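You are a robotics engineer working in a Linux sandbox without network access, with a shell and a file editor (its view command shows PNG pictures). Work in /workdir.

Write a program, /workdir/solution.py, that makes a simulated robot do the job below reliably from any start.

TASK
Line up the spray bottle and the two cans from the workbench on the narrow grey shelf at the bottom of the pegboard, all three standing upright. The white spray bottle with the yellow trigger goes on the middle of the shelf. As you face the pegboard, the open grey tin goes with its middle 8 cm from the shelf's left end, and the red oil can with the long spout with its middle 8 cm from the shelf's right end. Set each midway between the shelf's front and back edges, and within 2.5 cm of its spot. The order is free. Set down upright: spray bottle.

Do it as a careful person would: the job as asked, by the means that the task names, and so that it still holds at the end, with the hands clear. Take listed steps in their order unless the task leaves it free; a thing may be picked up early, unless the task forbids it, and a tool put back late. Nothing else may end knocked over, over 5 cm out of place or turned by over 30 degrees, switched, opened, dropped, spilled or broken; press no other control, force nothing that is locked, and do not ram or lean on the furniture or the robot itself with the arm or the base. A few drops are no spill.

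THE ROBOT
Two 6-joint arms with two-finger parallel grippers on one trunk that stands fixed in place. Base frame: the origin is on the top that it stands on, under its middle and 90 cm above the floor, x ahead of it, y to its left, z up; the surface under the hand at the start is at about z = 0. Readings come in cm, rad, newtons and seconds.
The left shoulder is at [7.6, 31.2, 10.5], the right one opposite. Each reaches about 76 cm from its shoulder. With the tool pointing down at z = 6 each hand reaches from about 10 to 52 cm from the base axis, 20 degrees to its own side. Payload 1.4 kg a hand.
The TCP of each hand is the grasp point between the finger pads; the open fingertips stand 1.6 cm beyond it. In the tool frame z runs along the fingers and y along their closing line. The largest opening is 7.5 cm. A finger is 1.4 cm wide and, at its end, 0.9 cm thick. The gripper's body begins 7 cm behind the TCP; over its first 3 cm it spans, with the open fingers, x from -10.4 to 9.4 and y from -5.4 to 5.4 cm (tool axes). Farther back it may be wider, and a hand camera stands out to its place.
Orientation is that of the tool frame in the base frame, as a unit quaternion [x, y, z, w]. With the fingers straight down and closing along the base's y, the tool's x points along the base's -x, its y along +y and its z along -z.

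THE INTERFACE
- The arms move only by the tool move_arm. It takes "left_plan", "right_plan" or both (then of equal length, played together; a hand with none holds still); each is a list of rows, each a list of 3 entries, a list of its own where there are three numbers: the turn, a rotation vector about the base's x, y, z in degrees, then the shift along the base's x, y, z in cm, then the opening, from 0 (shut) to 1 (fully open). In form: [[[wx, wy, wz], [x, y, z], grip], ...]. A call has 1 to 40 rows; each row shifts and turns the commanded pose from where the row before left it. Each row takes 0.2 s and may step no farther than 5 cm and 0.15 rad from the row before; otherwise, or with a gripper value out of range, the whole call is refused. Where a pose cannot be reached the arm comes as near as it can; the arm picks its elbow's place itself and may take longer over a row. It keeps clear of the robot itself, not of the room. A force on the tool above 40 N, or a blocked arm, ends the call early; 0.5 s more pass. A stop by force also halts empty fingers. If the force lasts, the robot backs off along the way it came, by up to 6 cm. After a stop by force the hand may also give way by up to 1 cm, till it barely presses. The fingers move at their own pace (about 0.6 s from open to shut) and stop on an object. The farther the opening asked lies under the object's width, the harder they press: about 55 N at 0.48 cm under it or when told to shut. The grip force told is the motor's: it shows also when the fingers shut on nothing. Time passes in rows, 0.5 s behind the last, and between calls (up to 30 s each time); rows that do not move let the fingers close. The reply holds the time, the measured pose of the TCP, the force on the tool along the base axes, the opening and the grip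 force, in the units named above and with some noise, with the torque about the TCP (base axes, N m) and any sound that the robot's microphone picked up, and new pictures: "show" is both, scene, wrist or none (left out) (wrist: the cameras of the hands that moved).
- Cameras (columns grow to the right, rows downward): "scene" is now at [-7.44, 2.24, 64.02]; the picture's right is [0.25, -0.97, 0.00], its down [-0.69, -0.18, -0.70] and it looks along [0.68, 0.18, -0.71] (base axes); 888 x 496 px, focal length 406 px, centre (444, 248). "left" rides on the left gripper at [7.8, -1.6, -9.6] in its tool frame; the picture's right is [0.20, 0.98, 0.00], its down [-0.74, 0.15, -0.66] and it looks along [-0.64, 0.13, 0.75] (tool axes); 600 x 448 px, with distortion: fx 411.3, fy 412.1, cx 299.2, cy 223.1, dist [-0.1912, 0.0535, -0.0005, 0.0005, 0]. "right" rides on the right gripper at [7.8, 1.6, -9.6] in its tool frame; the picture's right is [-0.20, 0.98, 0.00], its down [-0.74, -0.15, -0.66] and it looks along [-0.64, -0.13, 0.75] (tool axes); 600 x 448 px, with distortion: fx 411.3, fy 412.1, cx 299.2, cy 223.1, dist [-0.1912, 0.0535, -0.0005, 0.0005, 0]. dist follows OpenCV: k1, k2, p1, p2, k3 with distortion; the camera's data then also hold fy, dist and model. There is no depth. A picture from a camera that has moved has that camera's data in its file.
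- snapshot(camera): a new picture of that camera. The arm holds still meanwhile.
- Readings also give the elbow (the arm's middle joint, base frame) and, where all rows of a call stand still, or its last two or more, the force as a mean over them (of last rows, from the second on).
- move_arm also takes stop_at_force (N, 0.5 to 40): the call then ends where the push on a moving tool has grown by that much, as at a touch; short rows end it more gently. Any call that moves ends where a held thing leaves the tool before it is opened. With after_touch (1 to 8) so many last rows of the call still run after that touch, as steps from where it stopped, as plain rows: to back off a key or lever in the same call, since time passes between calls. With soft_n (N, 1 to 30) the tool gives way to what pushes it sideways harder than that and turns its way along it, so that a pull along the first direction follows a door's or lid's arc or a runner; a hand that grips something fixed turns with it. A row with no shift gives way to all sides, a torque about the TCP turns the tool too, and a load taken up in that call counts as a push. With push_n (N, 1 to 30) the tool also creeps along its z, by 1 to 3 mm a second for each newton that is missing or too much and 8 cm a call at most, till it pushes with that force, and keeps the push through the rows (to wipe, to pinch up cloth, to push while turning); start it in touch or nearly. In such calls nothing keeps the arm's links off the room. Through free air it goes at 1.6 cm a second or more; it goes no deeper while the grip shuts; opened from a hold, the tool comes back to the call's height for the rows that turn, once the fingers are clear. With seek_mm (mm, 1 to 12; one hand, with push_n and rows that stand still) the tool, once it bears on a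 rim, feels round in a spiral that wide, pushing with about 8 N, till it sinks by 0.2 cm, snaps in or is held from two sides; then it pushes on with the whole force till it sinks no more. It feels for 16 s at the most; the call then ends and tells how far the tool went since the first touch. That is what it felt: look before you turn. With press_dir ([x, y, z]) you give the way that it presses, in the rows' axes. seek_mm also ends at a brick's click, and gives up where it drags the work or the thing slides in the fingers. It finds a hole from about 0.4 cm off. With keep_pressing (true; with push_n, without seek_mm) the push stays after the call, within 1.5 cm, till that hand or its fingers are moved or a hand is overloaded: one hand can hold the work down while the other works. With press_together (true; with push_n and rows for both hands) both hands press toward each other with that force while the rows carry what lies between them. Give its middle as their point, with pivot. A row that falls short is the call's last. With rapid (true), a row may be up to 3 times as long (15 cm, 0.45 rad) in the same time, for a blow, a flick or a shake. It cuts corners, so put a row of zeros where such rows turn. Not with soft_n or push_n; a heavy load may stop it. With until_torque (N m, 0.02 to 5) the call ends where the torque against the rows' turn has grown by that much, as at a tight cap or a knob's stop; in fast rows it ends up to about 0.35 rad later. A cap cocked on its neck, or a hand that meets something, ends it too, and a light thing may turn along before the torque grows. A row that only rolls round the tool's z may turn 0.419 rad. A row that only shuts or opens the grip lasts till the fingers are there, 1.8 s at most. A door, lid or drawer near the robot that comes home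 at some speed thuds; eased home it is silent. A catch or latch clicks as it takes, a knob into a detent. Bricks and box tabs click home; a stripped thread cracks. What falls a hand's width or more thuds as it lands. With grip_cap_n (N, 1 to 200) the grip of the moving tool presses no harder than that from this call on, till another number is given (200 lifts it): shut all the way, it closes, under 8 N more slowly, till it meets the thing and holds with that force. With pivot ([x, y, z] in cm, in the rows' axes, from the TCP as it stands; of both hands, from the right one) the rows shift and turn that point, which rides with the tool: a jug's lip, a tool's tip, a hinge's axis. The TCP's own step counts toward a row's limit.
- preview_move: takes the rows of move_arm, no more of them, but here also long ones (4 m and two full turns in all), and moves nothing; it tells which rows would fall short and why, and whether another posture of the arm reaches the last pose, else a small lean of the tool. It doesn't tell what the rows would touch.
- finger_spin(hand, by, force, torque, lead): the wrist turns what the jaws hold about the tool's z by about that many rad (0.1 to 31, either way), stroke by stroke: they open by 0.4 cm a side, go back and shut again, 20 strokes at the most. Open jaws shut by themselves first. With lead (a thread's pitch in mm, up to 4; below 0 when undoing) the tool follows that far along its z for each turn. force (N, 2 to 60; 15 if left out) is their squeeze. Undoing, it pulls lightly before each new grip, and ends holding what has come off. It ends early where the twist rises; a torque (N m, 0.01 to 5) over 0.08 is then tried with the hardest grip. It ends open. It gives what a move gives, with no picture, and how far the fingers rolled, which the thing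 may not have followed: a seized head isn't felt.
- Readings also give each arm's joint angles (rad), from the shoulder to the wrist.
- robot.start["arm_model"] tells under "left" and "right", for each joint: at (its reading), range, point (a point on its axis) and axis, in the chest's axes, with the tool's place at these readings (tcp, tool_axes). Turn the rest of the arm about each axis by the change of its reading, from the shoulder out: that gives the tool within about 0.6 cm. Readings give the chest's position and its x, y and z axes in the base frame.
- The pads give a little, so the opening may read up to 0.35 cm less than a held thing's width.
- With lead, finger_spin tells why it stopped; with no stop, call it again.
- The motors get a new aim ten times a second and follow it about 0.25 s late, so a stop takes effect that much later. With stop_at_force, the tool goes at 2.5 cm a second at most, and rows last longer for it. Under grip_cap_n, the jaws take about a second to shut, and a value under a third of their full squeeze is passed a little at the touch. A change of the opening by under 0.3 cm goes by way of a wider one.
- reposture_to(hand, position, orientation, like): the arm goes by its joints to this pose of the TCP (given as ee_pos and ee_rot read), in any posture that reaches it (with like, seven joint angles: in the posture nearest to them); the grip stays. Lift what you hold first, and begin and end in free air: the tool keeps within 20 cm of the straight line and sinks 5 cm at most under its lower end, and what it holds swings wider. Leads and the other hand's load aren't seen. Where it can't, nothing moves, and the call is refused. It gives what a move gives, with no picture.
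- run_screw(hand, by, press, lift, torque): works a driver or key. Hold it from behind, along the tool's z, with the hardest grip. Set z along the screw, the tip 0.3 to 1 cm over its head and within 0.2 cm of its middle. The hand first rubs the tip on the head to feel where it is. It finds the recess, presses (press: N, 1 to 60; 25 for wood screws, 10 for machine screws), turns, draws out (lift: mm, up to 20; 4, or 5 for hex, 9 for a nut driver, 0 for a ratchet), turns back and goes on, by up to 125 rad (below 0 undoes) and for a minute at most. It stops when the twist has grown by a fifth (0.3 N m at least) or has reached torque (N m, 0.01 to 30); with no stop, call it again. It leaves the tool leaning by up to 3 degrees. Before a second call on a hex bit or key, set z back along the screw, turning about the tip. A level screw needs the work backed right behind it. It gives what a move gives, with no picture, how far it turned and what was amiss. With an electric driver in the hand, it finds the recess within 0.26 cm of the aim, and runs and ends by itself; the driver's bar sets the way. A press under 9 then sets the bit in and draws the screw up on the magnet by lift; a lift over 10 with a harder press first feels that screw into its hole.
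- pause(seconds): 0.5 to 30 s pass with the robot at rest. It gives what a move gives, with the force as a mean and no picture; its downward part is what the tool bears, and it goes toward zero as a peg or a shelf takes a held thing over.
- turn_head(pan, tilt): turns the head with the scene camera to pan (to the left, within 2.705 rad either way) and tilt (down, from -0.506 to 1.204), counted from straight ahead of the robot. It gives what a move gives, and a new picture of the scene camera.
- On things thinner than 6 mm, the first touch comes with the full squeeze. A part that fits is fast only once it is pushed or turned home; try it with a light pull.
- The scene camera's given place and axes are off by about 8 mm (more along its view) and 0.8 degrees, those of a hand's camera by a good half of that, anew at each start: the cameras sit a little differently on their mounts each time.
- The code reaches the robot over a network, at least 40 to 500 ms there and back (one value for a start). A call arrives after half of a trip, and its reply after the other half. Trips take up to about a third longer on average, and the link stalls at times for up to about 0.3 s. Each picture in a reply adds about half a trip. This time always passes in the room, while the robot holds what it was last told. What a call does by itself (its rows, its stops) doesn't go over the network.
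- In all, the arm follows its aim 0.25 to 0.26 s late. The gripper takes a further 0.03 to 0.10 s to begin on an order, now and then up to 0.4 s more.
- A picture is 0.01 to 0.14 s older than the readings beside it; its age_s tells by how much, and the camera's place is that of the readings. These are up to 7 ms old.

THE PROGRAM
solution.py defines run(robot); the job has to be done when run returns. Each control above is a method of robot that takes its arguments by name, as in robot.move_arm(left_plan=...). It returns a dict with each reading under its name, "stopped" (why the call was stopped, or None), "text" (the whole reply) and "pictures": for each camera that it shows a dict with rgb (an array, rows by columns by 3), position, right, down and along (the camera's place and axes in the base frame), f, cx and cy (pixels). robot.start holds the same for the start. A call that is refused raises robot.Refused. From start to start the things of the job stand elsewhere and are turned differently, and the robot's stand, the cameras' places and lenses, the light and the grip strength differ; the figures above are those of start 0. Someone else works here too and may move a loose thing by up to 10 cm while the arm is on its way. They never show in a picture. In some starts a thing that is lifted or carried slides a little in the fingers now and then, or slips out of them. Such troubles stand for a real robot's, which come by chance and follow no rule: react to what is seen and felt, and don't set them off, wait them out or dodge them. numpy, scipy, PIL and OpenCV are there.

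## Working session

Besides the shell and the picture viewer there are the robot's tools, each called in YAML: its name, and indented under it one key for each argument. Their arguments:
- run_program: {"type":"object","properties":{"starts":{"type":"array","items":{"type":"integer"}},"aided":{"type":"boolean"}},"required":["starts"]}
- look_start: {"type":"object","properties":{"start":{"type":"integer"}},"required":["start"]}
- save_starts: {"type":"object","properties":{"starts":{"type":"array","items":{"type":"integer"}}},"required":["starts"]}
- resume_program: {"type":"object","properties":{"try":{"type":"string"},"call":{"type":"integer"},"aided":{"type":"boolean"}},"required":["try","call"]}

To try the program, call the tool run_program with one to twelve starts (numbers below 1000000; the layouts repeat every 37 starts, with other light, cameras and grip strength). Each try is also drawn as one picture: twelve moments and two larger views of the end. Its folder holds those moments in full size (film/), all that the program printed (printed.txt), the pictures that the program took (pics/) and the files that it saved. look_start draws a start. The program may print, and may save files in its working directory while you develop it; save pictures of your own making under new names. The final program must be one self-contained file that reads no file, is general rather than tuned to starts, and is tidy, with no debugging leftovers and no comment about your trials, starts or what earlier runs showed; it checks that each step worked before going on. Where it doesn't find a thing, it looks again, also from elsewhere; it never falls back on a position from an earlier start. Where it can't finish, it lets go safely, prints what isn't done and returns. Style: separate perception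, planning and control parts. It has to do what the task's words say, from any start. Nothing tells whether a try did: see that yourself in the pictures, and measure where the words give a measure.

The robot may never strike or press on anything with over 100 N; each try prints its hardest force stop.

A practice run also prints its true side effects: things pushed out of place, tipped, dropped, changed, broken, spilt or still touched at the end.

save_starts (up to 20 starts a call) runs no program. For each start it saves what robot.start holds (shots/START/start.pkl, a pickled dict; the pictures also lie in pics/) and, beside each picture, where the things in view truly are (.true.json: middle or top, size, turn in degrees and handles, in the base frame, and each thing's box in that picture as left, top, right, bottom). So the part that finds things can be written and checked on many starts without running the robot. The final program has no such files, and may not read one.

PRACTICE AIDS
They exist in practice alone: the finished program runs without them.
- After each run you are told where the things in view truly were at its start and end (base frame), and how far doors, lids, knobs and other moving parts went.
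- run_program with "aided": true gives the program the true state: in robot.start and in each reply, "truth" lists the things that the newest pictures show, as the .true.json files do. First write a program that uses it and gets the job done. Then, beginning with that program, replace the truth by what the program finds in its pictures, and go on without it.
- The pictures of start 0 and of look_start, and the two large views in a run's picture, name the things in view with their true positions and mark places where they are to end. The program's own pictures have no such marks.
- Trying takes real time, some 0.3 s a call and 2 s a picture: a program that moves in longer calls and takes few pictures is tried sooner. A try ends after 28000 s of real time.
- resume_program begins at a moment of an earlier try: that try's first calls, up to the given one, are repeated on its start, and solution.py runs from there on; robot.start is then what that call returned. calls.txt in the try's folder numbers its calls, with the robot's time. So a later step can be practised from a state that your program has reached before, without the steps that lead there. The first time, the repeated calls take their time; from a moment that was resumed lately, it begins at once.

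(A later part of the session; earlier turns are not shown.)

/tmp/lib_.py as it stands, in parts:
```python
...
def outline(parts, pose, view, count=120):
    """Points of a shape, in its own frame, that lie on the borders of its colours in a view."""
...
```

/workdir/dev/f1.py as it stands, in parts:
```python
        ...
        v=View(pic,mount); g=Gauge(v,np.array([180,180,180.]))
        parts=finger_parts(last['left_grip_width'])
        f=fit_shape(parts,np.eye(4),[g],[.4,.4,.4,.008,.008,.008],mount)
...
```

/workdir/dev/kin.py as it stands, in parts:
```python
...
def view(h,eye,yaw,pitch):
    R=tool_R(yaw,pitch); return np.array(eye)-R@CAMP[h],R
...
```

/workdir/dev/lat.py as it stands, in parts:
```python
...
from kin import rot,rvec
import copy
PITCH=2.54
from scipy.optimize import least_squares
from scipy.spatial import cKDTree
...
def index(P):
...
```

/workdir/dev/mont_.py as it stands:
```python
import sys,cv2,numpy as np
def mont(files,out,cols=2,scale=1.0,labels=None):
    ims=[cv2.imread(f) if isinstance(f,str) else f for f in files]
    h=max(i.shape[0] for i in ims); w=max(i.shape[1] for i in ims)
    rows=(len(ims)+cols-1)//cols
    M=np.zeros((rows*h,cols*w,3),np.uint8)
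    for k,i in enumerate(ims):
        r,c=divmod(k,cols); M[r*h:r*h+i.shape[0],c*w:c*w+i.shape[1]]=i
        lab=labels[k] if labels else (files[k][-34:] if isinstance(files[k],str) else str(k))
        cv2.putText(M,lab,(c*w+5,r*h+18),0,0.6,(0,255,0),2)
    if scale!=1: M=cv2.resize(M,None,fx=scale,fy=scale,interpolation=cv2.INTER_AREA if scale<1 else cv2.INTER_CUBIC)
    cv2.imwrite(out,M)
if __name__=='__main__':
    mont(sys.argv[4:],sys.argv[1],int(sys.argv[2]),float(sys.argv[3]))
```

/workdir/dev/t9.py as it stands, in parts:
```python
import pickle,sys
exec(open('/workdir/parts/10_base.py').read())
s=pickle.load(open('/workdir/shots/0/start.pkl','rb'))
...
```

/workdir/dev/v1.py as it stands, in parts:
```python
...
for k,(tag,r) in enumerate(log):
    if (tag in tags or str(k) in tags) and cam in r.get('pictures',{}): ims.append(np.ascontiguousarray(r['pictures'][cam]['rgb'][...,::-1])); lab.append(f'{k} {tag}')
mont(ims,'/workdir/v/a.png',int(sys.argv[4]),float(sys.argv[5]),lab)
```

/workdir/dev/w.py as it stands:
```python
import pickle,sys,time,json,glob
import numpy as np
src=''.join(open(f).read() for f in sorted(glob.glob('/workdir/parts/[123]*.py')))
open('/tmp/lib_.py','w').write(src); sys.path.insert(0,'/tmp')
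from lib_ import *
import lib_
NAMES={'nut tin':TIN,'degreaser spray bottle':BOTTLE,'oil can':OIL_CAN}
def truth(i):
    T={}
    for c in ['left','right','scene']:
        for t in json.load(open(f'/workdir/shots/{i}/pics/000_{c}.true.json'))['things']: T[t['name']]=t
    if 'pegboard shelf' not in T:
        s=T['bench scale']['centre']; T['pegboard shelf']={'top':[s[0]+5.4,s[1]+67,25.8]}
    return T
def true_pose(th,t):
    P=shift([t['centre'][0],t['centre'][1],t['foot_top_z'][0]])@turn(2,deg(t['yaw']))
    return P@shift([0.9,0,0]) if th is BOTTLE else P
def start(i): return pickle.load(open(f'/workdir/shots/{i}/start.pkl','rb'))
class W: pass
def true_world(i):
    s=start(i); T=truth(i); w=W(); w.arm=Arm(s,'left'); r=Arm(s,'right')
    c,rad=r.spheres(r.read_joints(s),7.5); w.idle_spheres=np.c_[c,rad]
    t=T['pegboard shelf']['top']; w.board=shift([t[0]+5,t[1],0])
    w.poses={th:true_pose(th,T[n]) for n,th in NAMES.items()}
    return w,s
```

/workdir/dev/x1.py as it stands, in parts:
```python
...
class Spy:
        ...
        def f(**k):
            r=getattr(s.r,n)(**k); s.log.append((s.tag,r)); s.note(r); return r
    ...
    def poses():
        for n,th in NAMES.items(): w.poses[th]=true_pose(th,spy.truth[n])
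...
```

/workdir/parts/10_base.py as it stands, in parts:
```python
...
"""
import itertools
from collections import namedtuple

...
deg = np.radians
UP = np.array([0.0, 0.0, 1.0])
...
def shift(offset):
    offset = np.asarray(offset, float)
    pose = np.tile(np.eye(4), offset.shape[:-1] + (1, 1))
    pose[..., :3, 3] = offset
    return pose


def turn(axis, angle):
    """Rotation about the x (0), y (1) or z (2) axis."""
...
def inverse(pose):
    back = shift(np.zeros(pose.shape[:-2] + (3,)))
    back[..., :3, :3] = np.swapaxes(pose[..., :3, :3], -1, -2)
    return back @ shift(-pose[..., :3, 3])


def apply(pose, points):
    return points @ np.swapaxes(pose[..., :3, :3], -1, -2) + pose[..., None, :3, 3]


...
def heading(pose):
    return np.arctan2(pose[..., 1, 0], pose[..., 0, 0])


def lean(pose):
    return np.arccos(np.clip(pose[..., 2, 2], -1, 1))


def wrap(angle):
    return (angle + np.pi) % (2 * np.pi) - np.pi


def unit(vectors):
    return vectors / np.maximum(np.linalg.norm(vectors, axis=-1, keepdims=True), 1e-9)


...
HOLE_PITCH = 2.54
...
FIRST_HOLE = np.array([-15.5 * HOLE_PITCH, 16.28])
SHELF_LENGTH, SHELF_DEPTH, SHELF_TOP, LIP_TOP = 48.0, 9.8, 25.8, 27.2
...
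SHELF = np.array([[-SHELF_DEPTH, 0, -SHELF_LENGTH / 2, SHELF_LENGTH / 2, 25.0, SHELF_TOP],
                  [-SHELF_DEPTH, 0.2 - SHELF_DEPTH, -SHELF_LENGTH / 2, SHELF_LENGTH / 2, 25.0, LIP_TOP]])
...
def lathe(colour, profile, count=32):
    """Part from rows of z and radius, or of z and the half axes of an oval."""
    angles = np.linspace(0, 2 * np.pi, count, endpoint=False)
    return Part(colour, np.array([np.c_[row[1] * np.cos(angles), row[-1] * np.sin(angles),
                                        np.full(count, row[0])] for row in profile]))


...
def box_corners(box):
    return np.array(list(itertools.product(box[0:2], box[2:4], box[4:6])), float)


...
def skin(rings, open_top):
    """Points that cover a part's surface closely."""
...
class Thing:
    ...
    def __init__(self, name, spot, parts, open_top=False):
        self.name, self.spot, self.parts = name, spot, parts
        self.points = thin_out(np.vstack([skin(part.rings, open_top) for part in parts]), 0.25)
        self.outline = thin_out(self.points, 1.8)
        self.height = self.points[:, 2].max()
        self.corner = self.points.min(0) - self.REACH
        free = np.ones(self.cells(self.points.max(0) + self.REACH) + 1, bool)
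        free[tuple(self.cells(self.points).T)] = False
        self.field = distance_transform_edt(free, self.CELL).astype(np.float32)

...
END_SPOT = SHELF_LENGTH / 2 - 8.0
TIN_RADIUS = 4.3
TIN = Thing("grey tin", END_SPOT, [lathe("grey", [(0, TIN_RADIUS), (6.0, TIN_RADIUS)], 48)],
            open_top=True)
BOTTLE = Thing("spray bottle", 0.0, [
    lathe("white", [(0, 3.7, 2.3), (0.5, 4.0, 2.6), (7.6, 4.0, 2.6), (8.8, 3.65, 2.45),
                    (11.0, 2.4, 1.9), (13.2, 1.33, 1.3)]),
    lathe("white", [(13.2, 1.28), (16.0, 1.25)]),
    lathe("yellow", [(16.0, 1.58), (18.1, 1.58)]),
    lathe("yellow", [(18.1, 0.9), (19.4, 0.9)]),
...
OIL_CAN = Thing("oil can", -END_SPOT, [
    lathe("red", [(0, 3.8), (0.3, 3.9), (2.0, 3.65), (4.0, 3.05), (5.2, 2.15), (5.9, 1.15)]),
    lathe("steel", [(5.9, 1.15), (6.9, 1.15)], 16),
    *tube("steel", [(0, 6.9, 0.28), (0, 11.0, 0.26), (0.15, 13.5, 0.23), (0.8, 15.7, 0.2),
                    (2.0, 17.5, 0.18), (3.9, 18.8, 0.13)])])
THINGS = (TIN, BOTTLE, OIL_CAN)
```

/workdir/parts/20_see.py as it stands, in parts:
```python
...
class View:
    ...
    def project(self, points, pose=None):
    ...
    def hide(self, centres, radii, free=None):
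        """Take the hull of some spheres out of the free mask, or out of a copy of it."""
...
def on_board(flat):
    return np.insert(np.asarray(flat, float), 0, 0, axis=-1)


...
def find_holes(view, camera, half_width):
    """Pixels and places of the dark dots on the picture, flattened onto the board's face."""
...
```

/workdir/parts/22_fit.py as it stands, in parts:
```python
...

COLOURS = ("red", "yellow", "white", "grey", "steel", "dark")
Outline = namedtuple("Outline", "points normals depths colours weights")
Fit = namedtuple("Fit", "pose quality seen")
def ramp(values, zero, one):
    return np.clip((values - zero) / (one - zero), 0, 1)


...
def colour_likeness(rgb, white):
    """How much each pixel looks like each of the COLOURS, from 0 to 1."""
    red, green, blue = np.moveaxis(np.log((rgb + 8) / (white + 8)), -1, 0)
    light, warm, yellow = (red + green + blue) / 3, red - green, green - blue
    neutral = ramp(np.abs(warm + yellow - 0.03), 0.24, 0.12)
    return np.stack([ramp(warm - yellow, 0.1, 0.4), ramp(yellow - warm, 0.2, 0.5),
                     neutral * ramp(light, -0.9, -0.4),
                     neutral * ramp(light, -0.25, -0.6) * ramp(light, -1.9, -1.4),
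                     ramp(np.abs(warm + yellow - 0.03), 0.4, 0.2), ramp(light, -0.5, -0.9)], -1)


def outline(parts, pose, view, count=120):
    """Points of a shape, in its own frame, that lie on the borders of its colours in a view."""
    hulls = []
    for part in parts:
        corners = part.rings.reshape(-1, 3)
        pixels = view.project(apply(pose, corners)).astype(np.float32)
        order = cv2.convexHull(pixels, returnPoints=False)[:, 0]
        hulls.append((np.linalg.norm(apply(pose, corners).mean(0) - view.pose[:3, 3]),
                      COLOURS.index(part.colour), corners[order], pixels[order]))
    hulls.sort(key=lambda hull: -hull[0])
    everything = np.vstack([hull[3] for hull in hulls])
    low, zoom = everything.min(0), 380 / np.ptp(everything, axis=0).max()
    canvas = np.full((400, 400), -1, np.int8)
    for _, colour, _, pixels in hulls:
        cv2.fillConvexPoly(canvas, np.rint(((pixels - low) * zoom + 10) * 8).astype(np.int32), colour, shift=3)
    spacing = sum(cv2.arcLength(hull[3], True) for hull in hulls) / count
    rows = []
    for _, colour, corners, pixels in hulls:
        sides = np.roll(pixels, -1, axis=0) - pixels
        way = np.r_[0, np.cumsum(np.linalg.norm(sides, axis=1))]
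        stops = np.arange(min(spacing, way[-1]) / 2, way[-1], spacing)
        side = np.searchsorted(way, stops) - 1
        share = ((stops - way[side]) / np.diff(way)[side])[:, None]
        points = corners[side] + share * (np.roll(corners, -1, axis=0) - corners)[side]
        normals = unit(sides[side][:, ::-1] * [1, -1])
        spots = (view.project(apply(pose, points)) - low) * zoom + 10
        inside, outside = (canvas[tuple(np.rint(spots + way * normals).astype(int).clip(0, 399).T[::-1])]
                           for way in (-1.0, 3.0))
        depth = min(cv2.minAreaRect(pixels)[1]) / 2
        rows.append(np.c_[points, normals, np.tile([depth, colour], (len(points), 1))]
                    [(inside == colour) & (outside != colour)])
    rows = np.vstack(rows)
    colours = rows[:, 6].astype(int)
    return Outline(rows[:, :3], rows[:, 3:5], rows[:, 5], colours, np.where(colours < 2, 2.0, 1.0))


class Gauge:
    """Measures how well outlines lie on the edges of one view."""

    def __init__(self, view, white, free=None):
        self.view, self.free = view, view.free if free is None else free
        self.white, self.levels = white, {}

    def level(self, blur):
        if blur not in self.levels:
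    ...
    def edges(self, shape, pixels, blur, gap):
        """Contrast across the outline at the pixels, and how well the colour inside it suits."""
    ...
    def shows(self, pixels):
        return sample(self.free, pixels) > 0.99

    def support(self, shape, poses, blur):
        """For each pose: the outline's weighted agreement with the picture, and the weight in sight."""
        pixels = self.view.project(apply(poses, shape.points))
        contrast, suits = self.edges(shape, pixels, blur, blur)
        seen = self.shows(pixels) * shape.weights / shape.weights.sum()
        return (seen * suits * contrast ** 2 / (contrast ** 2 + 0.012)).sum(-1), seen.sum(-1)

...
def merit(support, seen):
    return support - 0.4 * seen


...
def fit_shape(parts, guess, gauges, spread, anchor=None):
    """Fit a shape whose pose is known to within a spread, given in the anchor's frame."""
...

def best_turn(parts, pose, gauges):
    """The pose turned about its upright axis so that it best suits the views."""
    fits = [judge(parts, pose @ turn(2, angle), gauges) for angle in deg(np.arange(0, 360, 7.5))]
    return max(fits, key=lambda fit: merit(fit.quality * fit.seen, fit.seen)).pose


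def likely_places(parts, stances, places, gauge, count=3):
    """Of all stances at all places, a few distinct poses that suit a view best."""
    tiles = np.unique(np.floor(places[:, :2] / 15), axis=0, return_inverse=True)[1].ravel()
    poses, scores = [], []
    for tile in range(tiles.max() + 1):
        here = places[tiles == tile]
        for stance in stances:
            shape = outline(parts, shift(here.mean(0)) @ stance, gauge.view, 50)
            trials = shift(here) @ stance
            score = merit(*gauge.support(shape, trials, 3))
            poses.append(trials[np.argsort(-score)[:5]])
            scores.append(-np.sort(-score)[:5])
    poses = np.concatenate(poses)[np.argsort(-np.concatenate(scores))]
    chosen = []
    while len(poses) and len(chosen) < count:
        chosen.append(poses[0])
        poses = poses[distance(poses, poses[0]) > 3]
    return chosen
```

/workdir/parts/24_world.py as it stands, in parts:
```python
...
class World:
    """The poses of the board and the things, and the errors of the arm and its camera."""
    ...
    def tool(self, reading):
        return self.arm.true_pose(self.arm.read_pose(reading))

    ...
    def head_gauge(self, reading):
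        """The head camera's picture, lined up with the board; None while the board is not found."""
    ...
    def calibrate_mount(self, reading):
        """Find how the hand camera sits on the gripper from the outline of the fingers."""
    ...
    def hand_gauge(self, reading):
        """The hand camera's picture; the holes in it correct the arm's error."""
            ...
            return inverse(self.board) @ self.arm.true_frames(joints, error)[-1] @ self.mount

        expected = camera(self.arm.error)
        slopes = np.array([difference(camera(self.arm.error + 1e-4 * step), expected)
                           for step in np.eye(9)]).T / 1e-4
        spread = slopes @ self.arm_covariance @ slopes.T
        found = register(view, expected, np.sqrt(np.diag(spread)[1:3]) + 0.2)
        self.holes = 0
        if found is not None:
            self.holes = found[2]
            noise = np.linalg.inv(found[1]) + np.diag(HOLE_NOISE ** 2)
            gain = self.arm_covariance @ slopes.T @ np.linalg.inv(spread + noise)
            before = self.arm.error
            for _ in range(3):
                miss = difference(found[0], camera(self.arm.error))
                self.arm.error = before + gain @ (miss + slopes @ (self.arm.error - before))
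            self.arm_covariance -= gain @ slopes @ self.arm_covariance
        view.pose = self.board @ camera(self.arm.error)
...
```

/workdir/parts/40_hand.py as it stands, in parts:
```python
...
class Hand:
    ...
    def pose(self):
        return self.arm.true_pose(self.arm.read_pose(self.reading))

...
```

View /workdir/v/b.png

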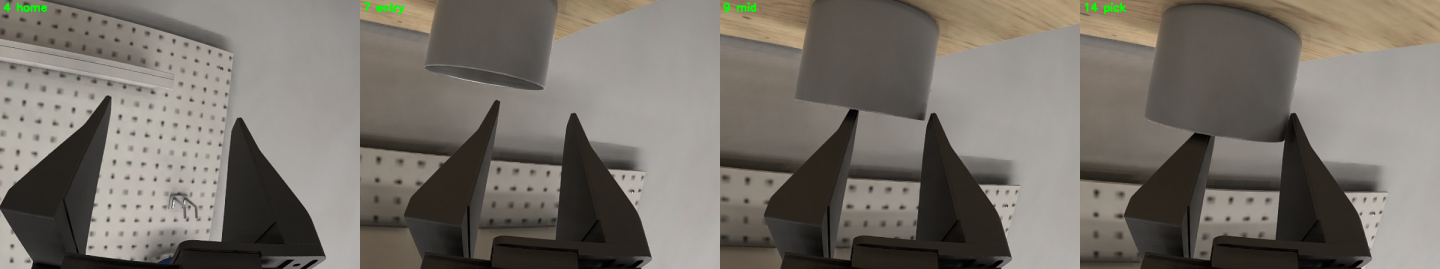

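View /workdir/v/a.png

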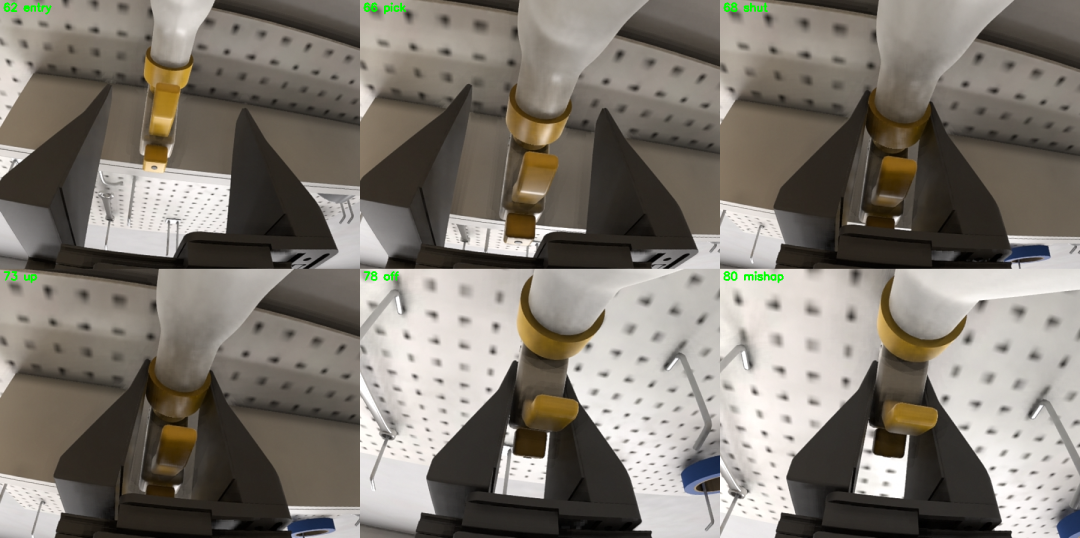

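```bash
cd /workdir && cat > dev/rp.py <<'EOF'
from w import *
from mont_ import mont
np.set_printoptions(suppress=True,precision=2,linewidth=200)
D=np.array([1,1,1,57.3,57.3,57.3])
def load(name):
    log=pickle.load(open(f'/workdir/runs/{name}/log.pkl','rb')); last={}; T={}; out=[]
    for tag,r in log:
        last={**last,**r}; t=r.get('truth') or []
        if isinstance(t,dict): t=t['things']
        T={**T,**{x['name']:x for x in t}}; out.append((tag,last,T,r.get('pictures',{})))
    return out
def tp(T,th):
    t=[T[n] for n,x in NAMES.items() if x is th][0]; P=true_pose(th,t); P[2,3]=t['centre'][2]-th.height/2 if t.get('tilt') else P[2,3]; return P
def replay(name):
    L=load(name); w=World(L[0][1]); w.head_gauge(L[1][1]); i=int(name.split('start')[1])%37; t=truth(i)['pegboard shelf']['top']; w.board=shift([t[0]+5,t[1],0])
    for k,(tag,r,T,pics) in enumerate(L):
        if tag=='cal': w.calibrate_mount(r)
        elif 'left' in pics and w.mount is not None: yield k,tag,w,r,T,pics
def show(v,gamma=0.7): return np.ascontiguousarray((255*(v.rgb/255)**gamma).astype(np.uint8)[...,::-1])
def dots(im,px,c=(0,255,0),r=1):
    for q in px:
        if np.abs(q).max()<5000: cv2.circle(im,tuple(q.round().astype(int).tolist()),r,c,-1)
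EOF
cat > dev/h1.py <<'EOF'
from rp import *
ims=[]
for name,ks in (('006_start6',(7,9)),('006_start9',None),('006_start8',None),('006_start1',None)):
    n=0
    for k,tag,w,r,T,pics in replay(name):
        g=w.hand_gauge(r); v=g.view
        if (ks and k in ks) or (not ks and tag=='entry' and r['left_grip_width']<5) or (name[-1]=='1' and tag=='entry' and 6<r['left_grip_width']<7):
            cam=inverse(w.board)@v.pose; im=show(v); im[v.free<.5]//=2
            dots(im,v.project(on_board(find_holes(v,cam,48)),cam),(0,0,255),2)
            c,rw=np.mgrid[:32,:24]; dots(im,v.project(on_board(FIRST_HOLE+HOLE_PITCH*np.c_[c.ravel(),rw.ravel()]),cam),(255,0,0))
            for th in THINGS: dots(im,v.project(apply(tp(T,th),outline(th.parts,tp(T,th),v,300).points)))
            ims.append(im); print(name,k,w.holes)
mont(ims,'/workdir/v/a.png',3,1)
EOF
cd dev; OMP_NUM_THREADS=1 python3 h1.py
```

```text
006_start6 7 9
006_start6 9 0
006_start9 36 46
006_start8 7 0
006_start1 7 23
006_start1 62 0
```

View /workdir/v/a.png

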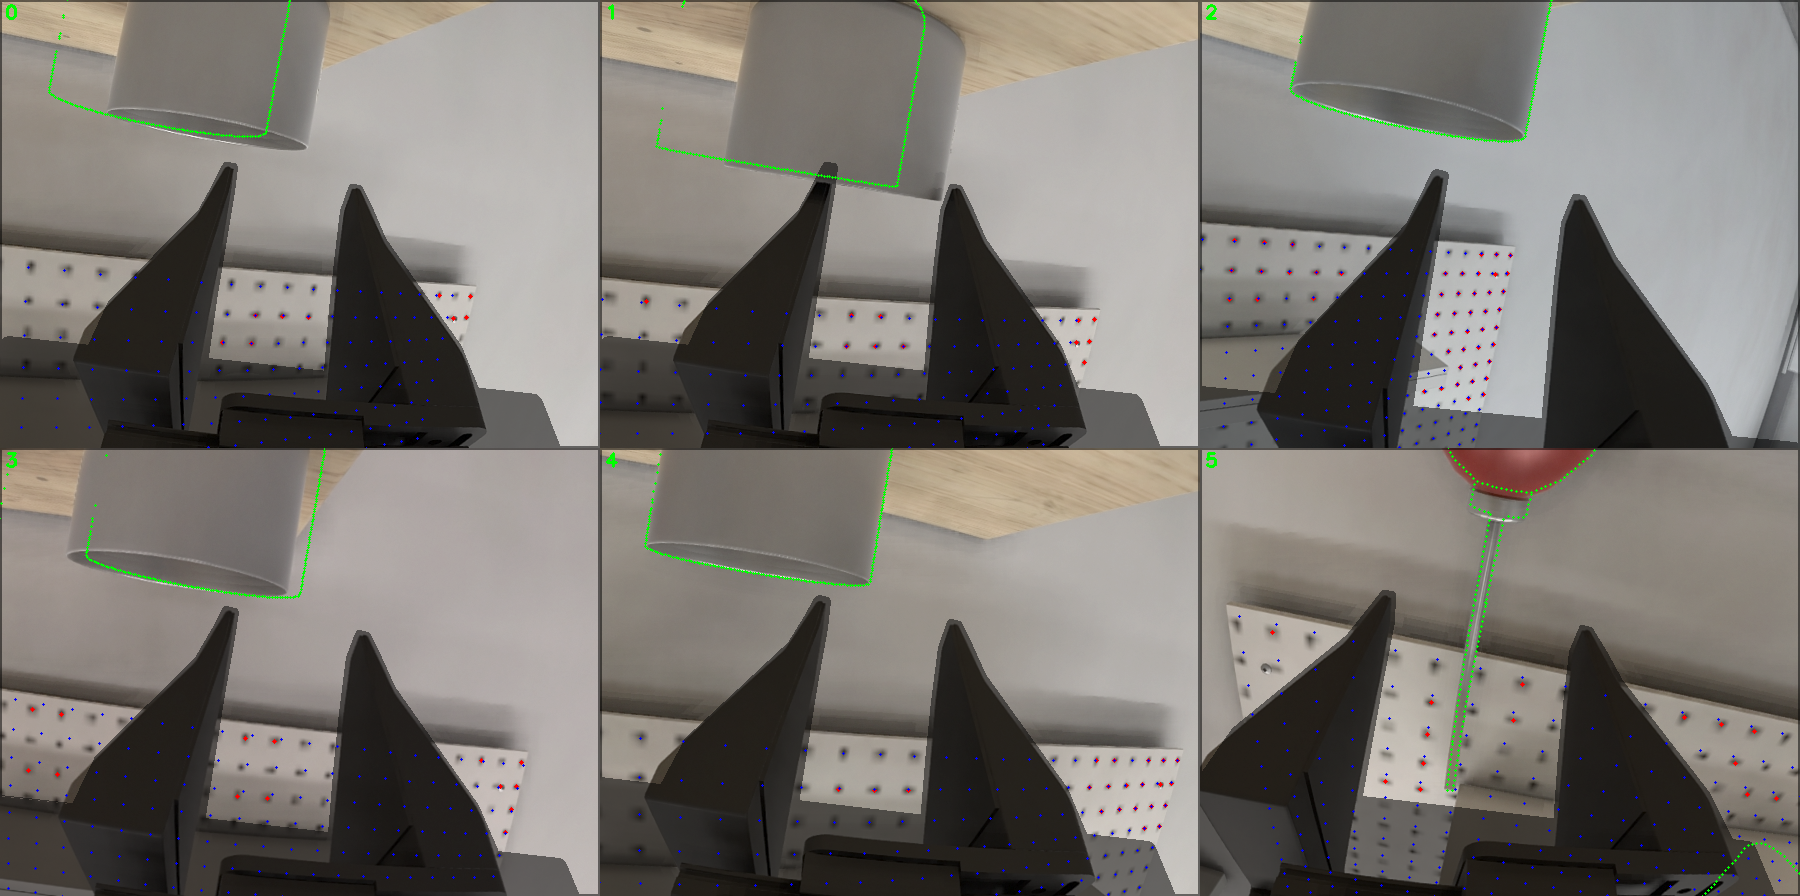

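```bash
cd /workdir && cat > dev/h2.py <<'EOF'
from rp import *
import sys
sel={'005_start0':(7,12,46,51,63,70+1),'006_start5':(62,66),'006_start4':(), '006_start2':()}
ims=[]
for name,ks in sel.items():
    for k,tag,w,r,T,pics in replay(name):
        g=w.hand_gauge(r); v=g.view
        if k in ks or (not ks and tag=='exit' and r['left_grip_width']>5) or (not ks and tag=='entry' and 6<r['left_grip_width']<7 and name[-1]=='2') or (not ks and tag=='off' and .2<r['left_grip_width']<.6 and name[-1]=='2' and k>60):
            im=show(v)
            for th in (BOTTLE,OIL_CAN): dots(im,v.project(apply(tp(T,th),outline(th.parts,tp(T,th),v,700).points)))
            ims.append(im); print(name,k,w.holes)
mont(ims,'/workdir/v/a.png',4,0.85)
EOF
cd dev; OMP_NUM_THREADS=1 python3 h2.py
```

```text
005_start0 7 242
005_start0 12 100
005_start0 46 53
005_start0 51 22
005_start0 63 76
005_start0 71 116
006_start5 62 60
006_start5 66 0
006_start4 32 76
006_start2 59 90
006_start2 64 28
006_start2 76 77
```

View /workdir/v/a.png

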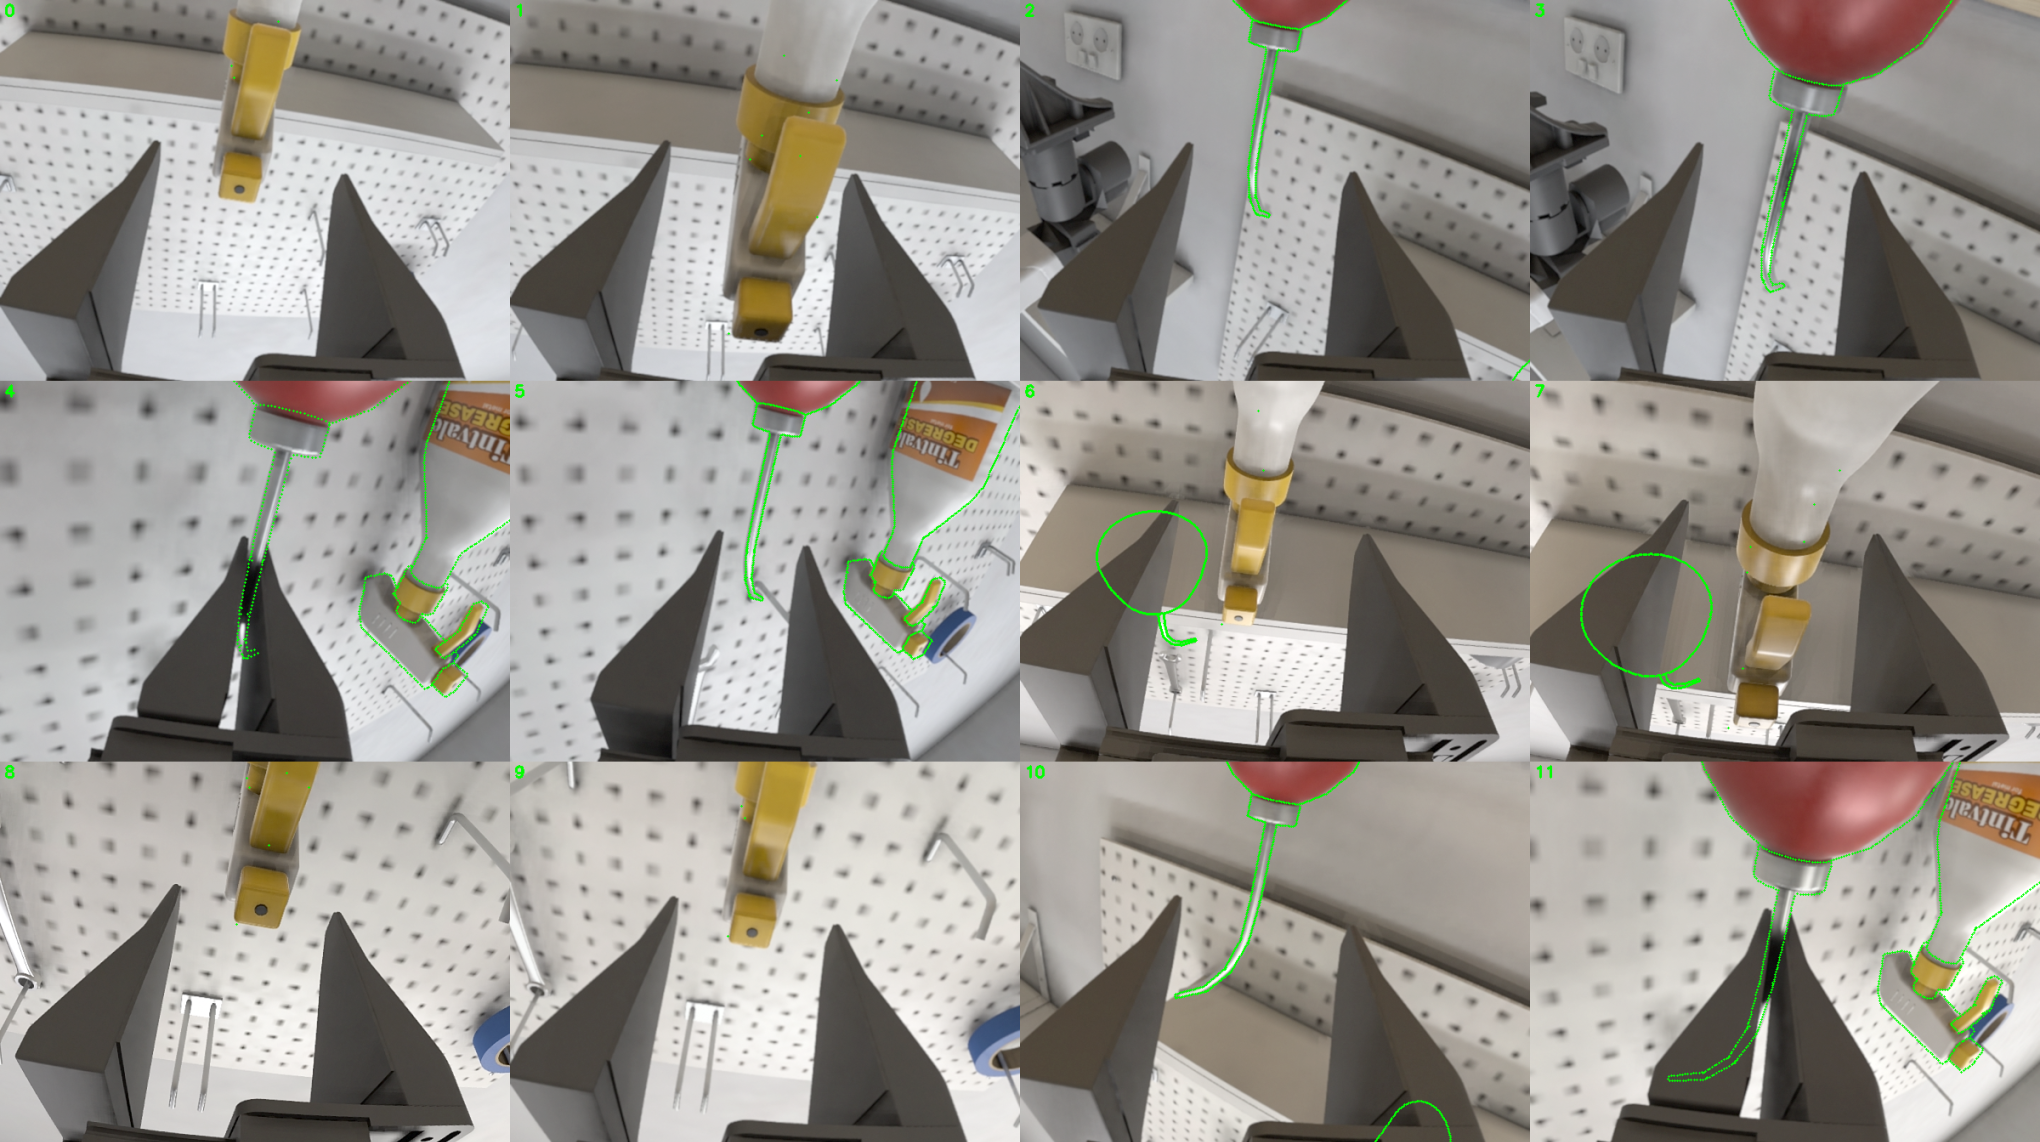

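```bash
cd /workdir && python3 - <<'EOF'
p='parts/22_fit.py'; s=open(p).read()
a=s.index("def outline("); b=s.index("class Gauge")
s=s[:a]+'''def outline(parts, pose, view, count=120):
    """Points of a shape, in its own frame, that lie on the borders of its colours in a view."""
    eye = apply(inverse(pose), view.pose[:3, 3])[0]
    parts = [part for part in parts if len(part.rings) > 1 or part.rings[0, 0, 2] < eye[2]]
    parts.sort(key=lambda part: -np.linalg.norm(part.rings.mean((0, 1)) - eye))
    corners = [part.rings.reshape(-1, 3) for part in parts]
    ahead = unit(sum(unit(points - eye).mean(0) for points in corners))
    right = unit(np.cross(ahead, [0.01, 0.02, 1]))
    axes = np.c_[right, np.cross(ahead, right), ahead]

    def flatten(points):
        local = (points - eye) @ axes
        return (local[:, :2] / np.maximum(local[:, 2:], 0.2 * np.linalg.norm(local, axis=1, keepdims=True))
                ).astype(np.float32)

    # Paint the parts from back to front, as seen by a camera that faces the shape.
    rims = [points[cv2.convexHull(flatten(points), returnPoints=False)[:, 0]] for points in corners]
    hulls = [flatten(rim) for rim in rims]
    low, zoom = np.vstack(hulls).min(0), 480 / np.ptp(np.vstack(hulls), axis=0).max()
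    canvas = np.full((500, 500), -1, np.int8)
    for part, hull in zip(parts, hulls):
        cv2.fillConvexPoly(canvas, np.rint(((hull - low) * zoom + 10) * 8).astype(np.int32),
                           COLOURS.index(part.colour), shift=3)
    spacing = sum(cv2.arcLength(hull, True) for hull in hulls) / (6 * count)
    rows = []
    for part, rim, hull in zip(parts, rims, hulls):
        sides, colour = np.roll(hull, -1, axis=0) - hull, COLOURS.index(part.colour)
        way = np.r_[0, np.cumsum(np.linalg.norm(sides, axis=1))]
        stops = np.arange(min(spacing, way[-1]) / 2, way[-1], spacing)
        side = np.searchsorted(way, stops) - 1
        along = (np.roll(rim, -1, axis=0) - rim)[side]
        points = rim[side] + ((stops - way[side]) / np.diff(way)[side])[:, None] * along
        spots, outward = (flatten(points) - low) * zoom + 10, unit(sides[side][:, ::-1] * [1, -1])
        inside, outside = (canvas[tuple(np.rint(spots + step * outward).astype(int).clip(0, 499).T[::-1])]
                           for step in (-1.0, 3.0))
        depth = view.focal[0] * min(cv2.minAreaRect(hull)[1]) / 2
        rows.append(np.c_[points, along, np.tile([depth, colour], (len(points), 1))]
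                    [(inside == colour) & (outside != colour)])
    rows = np.vstack(rows)

    # Keep an even sample of those in and around the picture.
    pixels = view.project(apply(pose, rows[:, :3]))
    near = np.flatnonzero((np.abs(pixels - view.centre) < view.centre + 40).all(1))
    kept = near[::max(1, len(near) // count)] if len(near) else np.arange(1)
    weights = np.where(rows[:, 7] < 2, 2.0, 1.0)
    share = weights[near].sum() / weights.sum()
    rows, pixels, weights = rows[kept], pixels[kept], weights[kept]
    along = view.project(apply(pose, rows[:, :3] + 0.01 * rows[:, 3:6])) - pixels
    return Outline(rows[:, :3], unit(along[:, ::-1] * [1, -1]), rows[:, 6], rows[:, 7].astype(int),
                   share * weights / weights.sum(), len(near) * spacing * view.focal[0])


'''+s[b:]
s=s.replace('COLOURS = ("red", "yellow", "white", "grey", "steel", "dark")','COLOURS = ("red", "yellow", "white", "grey", "hollow", "steel", "dark")')
s=s.replace('"points normals depths colours weights")','"points normals depths colours weights length")')
s=s.replace("seen = self.shows(pixels) * shape.weights / shape.weights.sum()","seen = self.shows(pixels) * shape.weights")
s=s.replace('''                     neutral * ramp(light, -0.25, -0.6) * ramp(light, -1.9, -1.4),
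''','''                     neutral * ramp(light, -0.05, -0.35) * ramp(light, -1.9, -1.4),
                     neutral * ramp(light, -0.05, -0.35),
''')
a=s.index("def best_turn("); b=s.index("def likely_places")
s=s[:a]+'''def best_turn(parts, pose, gauges):
    """The pose turned about its upright axis so that the most of the parts' outline lies on edges."""
    def evidence(pose):
        shapes = [outline(parts, pose, gauge.view, 60) for gauge in gauges]
        return sum(np.sqrt(shape.length) * merit(*gauge.support(shape, pose, 1.6))
                   for gauge, shape in zip(gauges, shapes))

    return max(pose @ turn(2, deg(np.arange(0, 360, 6))), key=evidence)


'''+s[b:]
s=s.replace("def __init__(self, view, white, free=None):\n        self.view, self.free = view, view.free if free is None else free\n        self.white, self.levels = white, {}\n",
'''def __init__(self, view, white):
        self.view, self.white, self.free, self.levels = view, white, view.free, {}

    def without(self, hulls):
        """A gauge that is blind behind the hulls of some sets of points."""
        gauge = copy.copy(self)
        gauge.free = self.free.copy()
        for points in hulls:
            self.view.hide(points, 0.25, gauge.free)
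        return gauge
''')
open(p,'w').write(s)
p='parts/10_base.py'; s=open(p).read()
s=s.replace("import itertools\n","import copy\nimport itertools\n")
s=s.replace('''TIN = Thing("grey tin", END_SPOT, [lathe("grey", [(0, TIN_RADIUS), (6.0, TIN_RADIUS)], 48)],
            open_top=True)''','''TIN = Thing("grey tin", END_SPOT, [lathe("grey", [(0, TIN_RADIUS), (6.0, TIN_RADIUS)], 48),
                                   lathe("hollow", [(6.0, TIN_RADIUS)], 48)], open_top=True)''')
s=s.replace("np.vstack([skin(part.rings, open_top) for part in parts]), 0.25)","np.vstack([skin(part.rings, open_top) for part in parts\n                                          if len(part.rings) > 1]), 0.25)")
open(p,'w').write(s)
p='parts/24_world.py'; s=open(p).read()
s=s.replace("        if found is not None:\n            self.holes","        if found is not None and found[2] >= 30:\n            self.holes")
s+='''
    def screens(self, thing, pose, eye):
        """Hulls of the other things and of the shelf's parts that may stand before a thing."""
        middle = apply(pose, thing.height / 2 * UP)[0]
        hulls = [apply(place, part.rings.reshape(-1, 3))
                 for other, place in self.poses.items() for part in other.parts
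                 if other is not thing and np.linalg.norm((place[:3, 3] - eye)[:2]) < np.linalg.norm((middle - eye)[:2])]
        depth, _, height = apply(inverse(self.board), middle)[0]
        plate, lip = (apply(self.board, box_corners(box)) for box in SHELF)
        if (height > SHELF_TOP) != (eye[2] > SHELF_TOP):
            hulls += [plate, lip]
        elif depth > -SHELF_DEPTH:
            hulls.append(lip)
        return hulls

    def gauges_for(self, thing, pose, gauges):
        return [gauge.without(self.screens(thing, pose, gauge.view.pose[:3, 3])) for gauge in gauges]
'''
open(p,'w').write(s)
EOF
cat > dev/h3.py <<'EOF'
from rp import *
import sys
ims=[]
for name in sys.argv[1:]:
    for k,tag,w,r,T,pics in replay(name):
        g=w.hand_gauge(r); v=g.view; tool=w.tool(r); w.poses={t:tp(T,t) for t in THINGS}
        if tag=='entry': th=min(THINGS,key=lambda t:np.linalg.norm((w.poses[t][:3,3]-apply(tool,6*UP)[0])[:2])+100*(w.poses[t][2,3]>10))
        if tag not in ('entry','mid','pick','up','off','over'): continue
        t0=time.time(); gs=[g]
        if tag in ('entry','mid','pick'):
            guess=w.poses[th]; f=fit_shape(th.parts,guess,w.gauges_for(th,guess,gs),[.7,.7,.5,.025,.025,.03],shift(tool[:3,3]))
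        else:
            if 'scene' in pics: gs.append(w.head_gauge(r))
            guess=tool@held; f=fit_shape(th.parts,guess,w.gauges_for(th,guess,gs),[.5,.5,.7,.04,.04,.04],shift(tool[:3,3]))
        held=inverse(tool)@f.pose; t=[T[n] for n,x in NAMES.items() if x is th][0]
        c=apply(f.pose,np.array([-.9*(th is BOTTLE),0,th.height/2]))[0]
        print(name[4:],k,th.name[:3],'%-5s'%tag,'h%3d'%w.holes,c-t['centre'],'tilt %.1f/%d'%(np.degrees(lean(f.pose)),t['tilt']),'yaw %.0f'%np.degrees(wrap(heading(f.pose)-deg(t['yaw']))),'q%.2f s%.2f %.1fs'%(f.quality,f.seen,time.time()-t0))
        if tag in ('entry','pick','over'):
            im=show(v); dots(im,v.project(apply(f.pose,outline(th.parts,f.pose,v,200).points))); ims.append(im)
mont(ims[:18],'/workdir/v/a.png',6,0.55)
EOF
cd dev; OMP_NUM_THREADS=1 python3 h3.py 006_start9 006_start8 006_start6
```

```text
start9 7 spr entry h241 [-0.12  0.11  0.17] tilt 2.6/0 yaw -0 q0.56 s0.47 0.2s
start9 10 spr mid   h178 [-0.26 -0.07  0.05] tilt 2.1/0 yaw -0 q0.48 s0.40 0.2s
start9 12 spr pick  h 86 [0.09 0.2  0.21] tilt 0.6/0 yaw 1 q0.43 s0.38 0.2s
start9 18 spr up    h133 [-0.09 -0.22  0.07] tilt 2.0/0 yaw -0 q0.54 s0.28 0.2s
start9 21 spr off   h 90 [ 0.14 -0.09  0.19] tilt 3.8/2 yaw -1 q0.60 s0.62 0.4s
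start9 25 spr over  h 71 [-0.11 -0.2   0.05] tilt 3.9/1 yaw -1 q0.52 s0.30 0.2s
start9 36 gre entry h 49 [ 0.06  0.05 -0.06] tilt 0.7/0 yaw -0 q0.82 s0.66 0.1s
start9 39 gre mid   h 38 [ 0.11  0.05 -0.06] tilt 0.2/0 yaw 0 q0.83 s0.65 0.1s
start9 41 gre pick  h  0 [0.12 0.22 0.09] tilt 0.1/0 yaw -0 q0.64 s0.57 0.1s
start9 48 gre up    h  0 [0.21 0.25 0.29] tilt 7.0/6 yaw -5 q0.75 s0.58 0.1s
start9 50 gre off   h 49 [0.13 0.07 0.07] tilt 8.6/8 yaw -6 q0.84 s1.28 0.3s
start9 53 gre over  h 55 [0.18 0.03 0.13] tilt 7.2/6 yaw -6 q0.77 s0.61 0.1s
start9 64 oil entry h  0 [-0.22 -0.27 -0.07] tilt 1.0/0 yaw -0 q0.63 s0.45 0.2s
start9 66 oil mid   h  0 [-0.22  0.02 -0.07] tilt 1.0/0 yaw -0 q0.71 s0.48 0.2s
start9 69 oil pick  h  0 [-0.47  0.07 -0.21] tilt 1.1/0 yaw -0 q0.65 s0.39 0.2s
start9 75 oil up    h  0 [-0.1  -0.16 -0.05] tilt 3.3/1 yaw -1 q0.73 s0.29 0.2s
start9 78 oil off   h 67 [0.64 0.12 0.01] tilt 4.3/1 yaw -1 q0.78 s0.34 0.4s
start9 80 oil over  h 51 [ 0.89  0.17 -0.03] tilt 5.9/1 yaw -1 q0.77 s0.30 0.2s
start8 7 gre entry h  0 [-0.45 -0.65  0.12] tilt 1.0/0 yaw -1 q0.87 s0.70 0.1s
start8 9 gre mid   h  0 [-0.47 -0.6   0.09] tilt 0.7/0 yaw -0 q0.70 s0.63 0.1s
start8 12 gre pick  h  0 [-0.16 -0.53  0.06] tilt 1.0/0 yaw -0 q0.81 s0.42 0.1s
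start8 17 gre up    h  0 [-0.45 -0.54  0.  ] tilt 0.1/1 yaw -10 q0.70 s0.57 0.2s
start8 19 gre off   h 46 [ 0.24 -0.01  0.04] tilt 0.0/0 yaw -9 q0.81 s1.18 0.4s
start8 21 gre over  h 52 [0.24 0.03 0.08] tilt 1.1/1 yaw -9 q0.72 s0.59 0.1s
start8 32 spr entry h188 [-0.06  0.12  0.13] tilt 1.7/0 yaw -1 q0.53 s0.48 0.2s
start8 34 spr mid   h122 [-0.19  0.16  0.08] tilt 1.6/0 yaw 0 q0.54 s0.43 0.2s
start8 36 spr pick  h 54 [-0.23 -0.04  0.  ] tilt 1.8/0 yaw -0 q0.49 s0.35 0.2s
start8 42 spr up    h118 [-0.17 -0.21  0.02] tilt 2.0/1 yaw -1 q0.62 s0.25 0.2s
start8 46 spr off   h 88 [ 0.05 -0.09  0.11] tilt 2.9/2 yaw 0 q0.64 s0.68 0.4s
start8 48 spr over  h 66 [-0.13 -0.11  0.11] tilt 3.2/1 yaw -1 q0.63 s0.25 0.2s
start8 59 oil entry h  0 [-0.57 -0.08  0.04] tilt 1.2/0 yaw -1 q0.76 s0.46 0.1s
start8 61 oil mid   h  0 [-0.54 -0.26  0.04] tilt 1.2/0 yaw 0 q0.72 s0.48 0.2s
start8 63 oil pick  h  0 [-0.51 -0.32  0.05] tilt 1.4/0 yaw 0 q0.62 s0.42 0.2s
start8 68 oil up    h  0 [-0.32 -0.21  0.04] tilt 2.0/1 yaw -0 q0.68 s0.27 0.2s
start8 70 oil off   h 67 [ 0.12  0.11 -0.04] tilt 1.4/1 yaw 5 q0.84 s0.32 0.5s
start8 72 oil over  h 45 [0.18 0.1  0.02] tilt 2.0/2 yaw 5 q0.79 s0.25 0.2s
start6 7 gre entry h  0 [ 0.22  0.62 -0.06] tilt 1.4/0 yaw 0 q0.84 s0.73 0.1s
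start6 9 gre mid   h  0 [0.31 0.71 0.03] tilt 0.4/0 yaw 1 q0.76 s0.78 0.1s
start6 14 gre pick  h  0 [ 0.22  0.9  -0.22] tilt 1.2/1 yaw 0 q0.73 s0.89 0.1s
```

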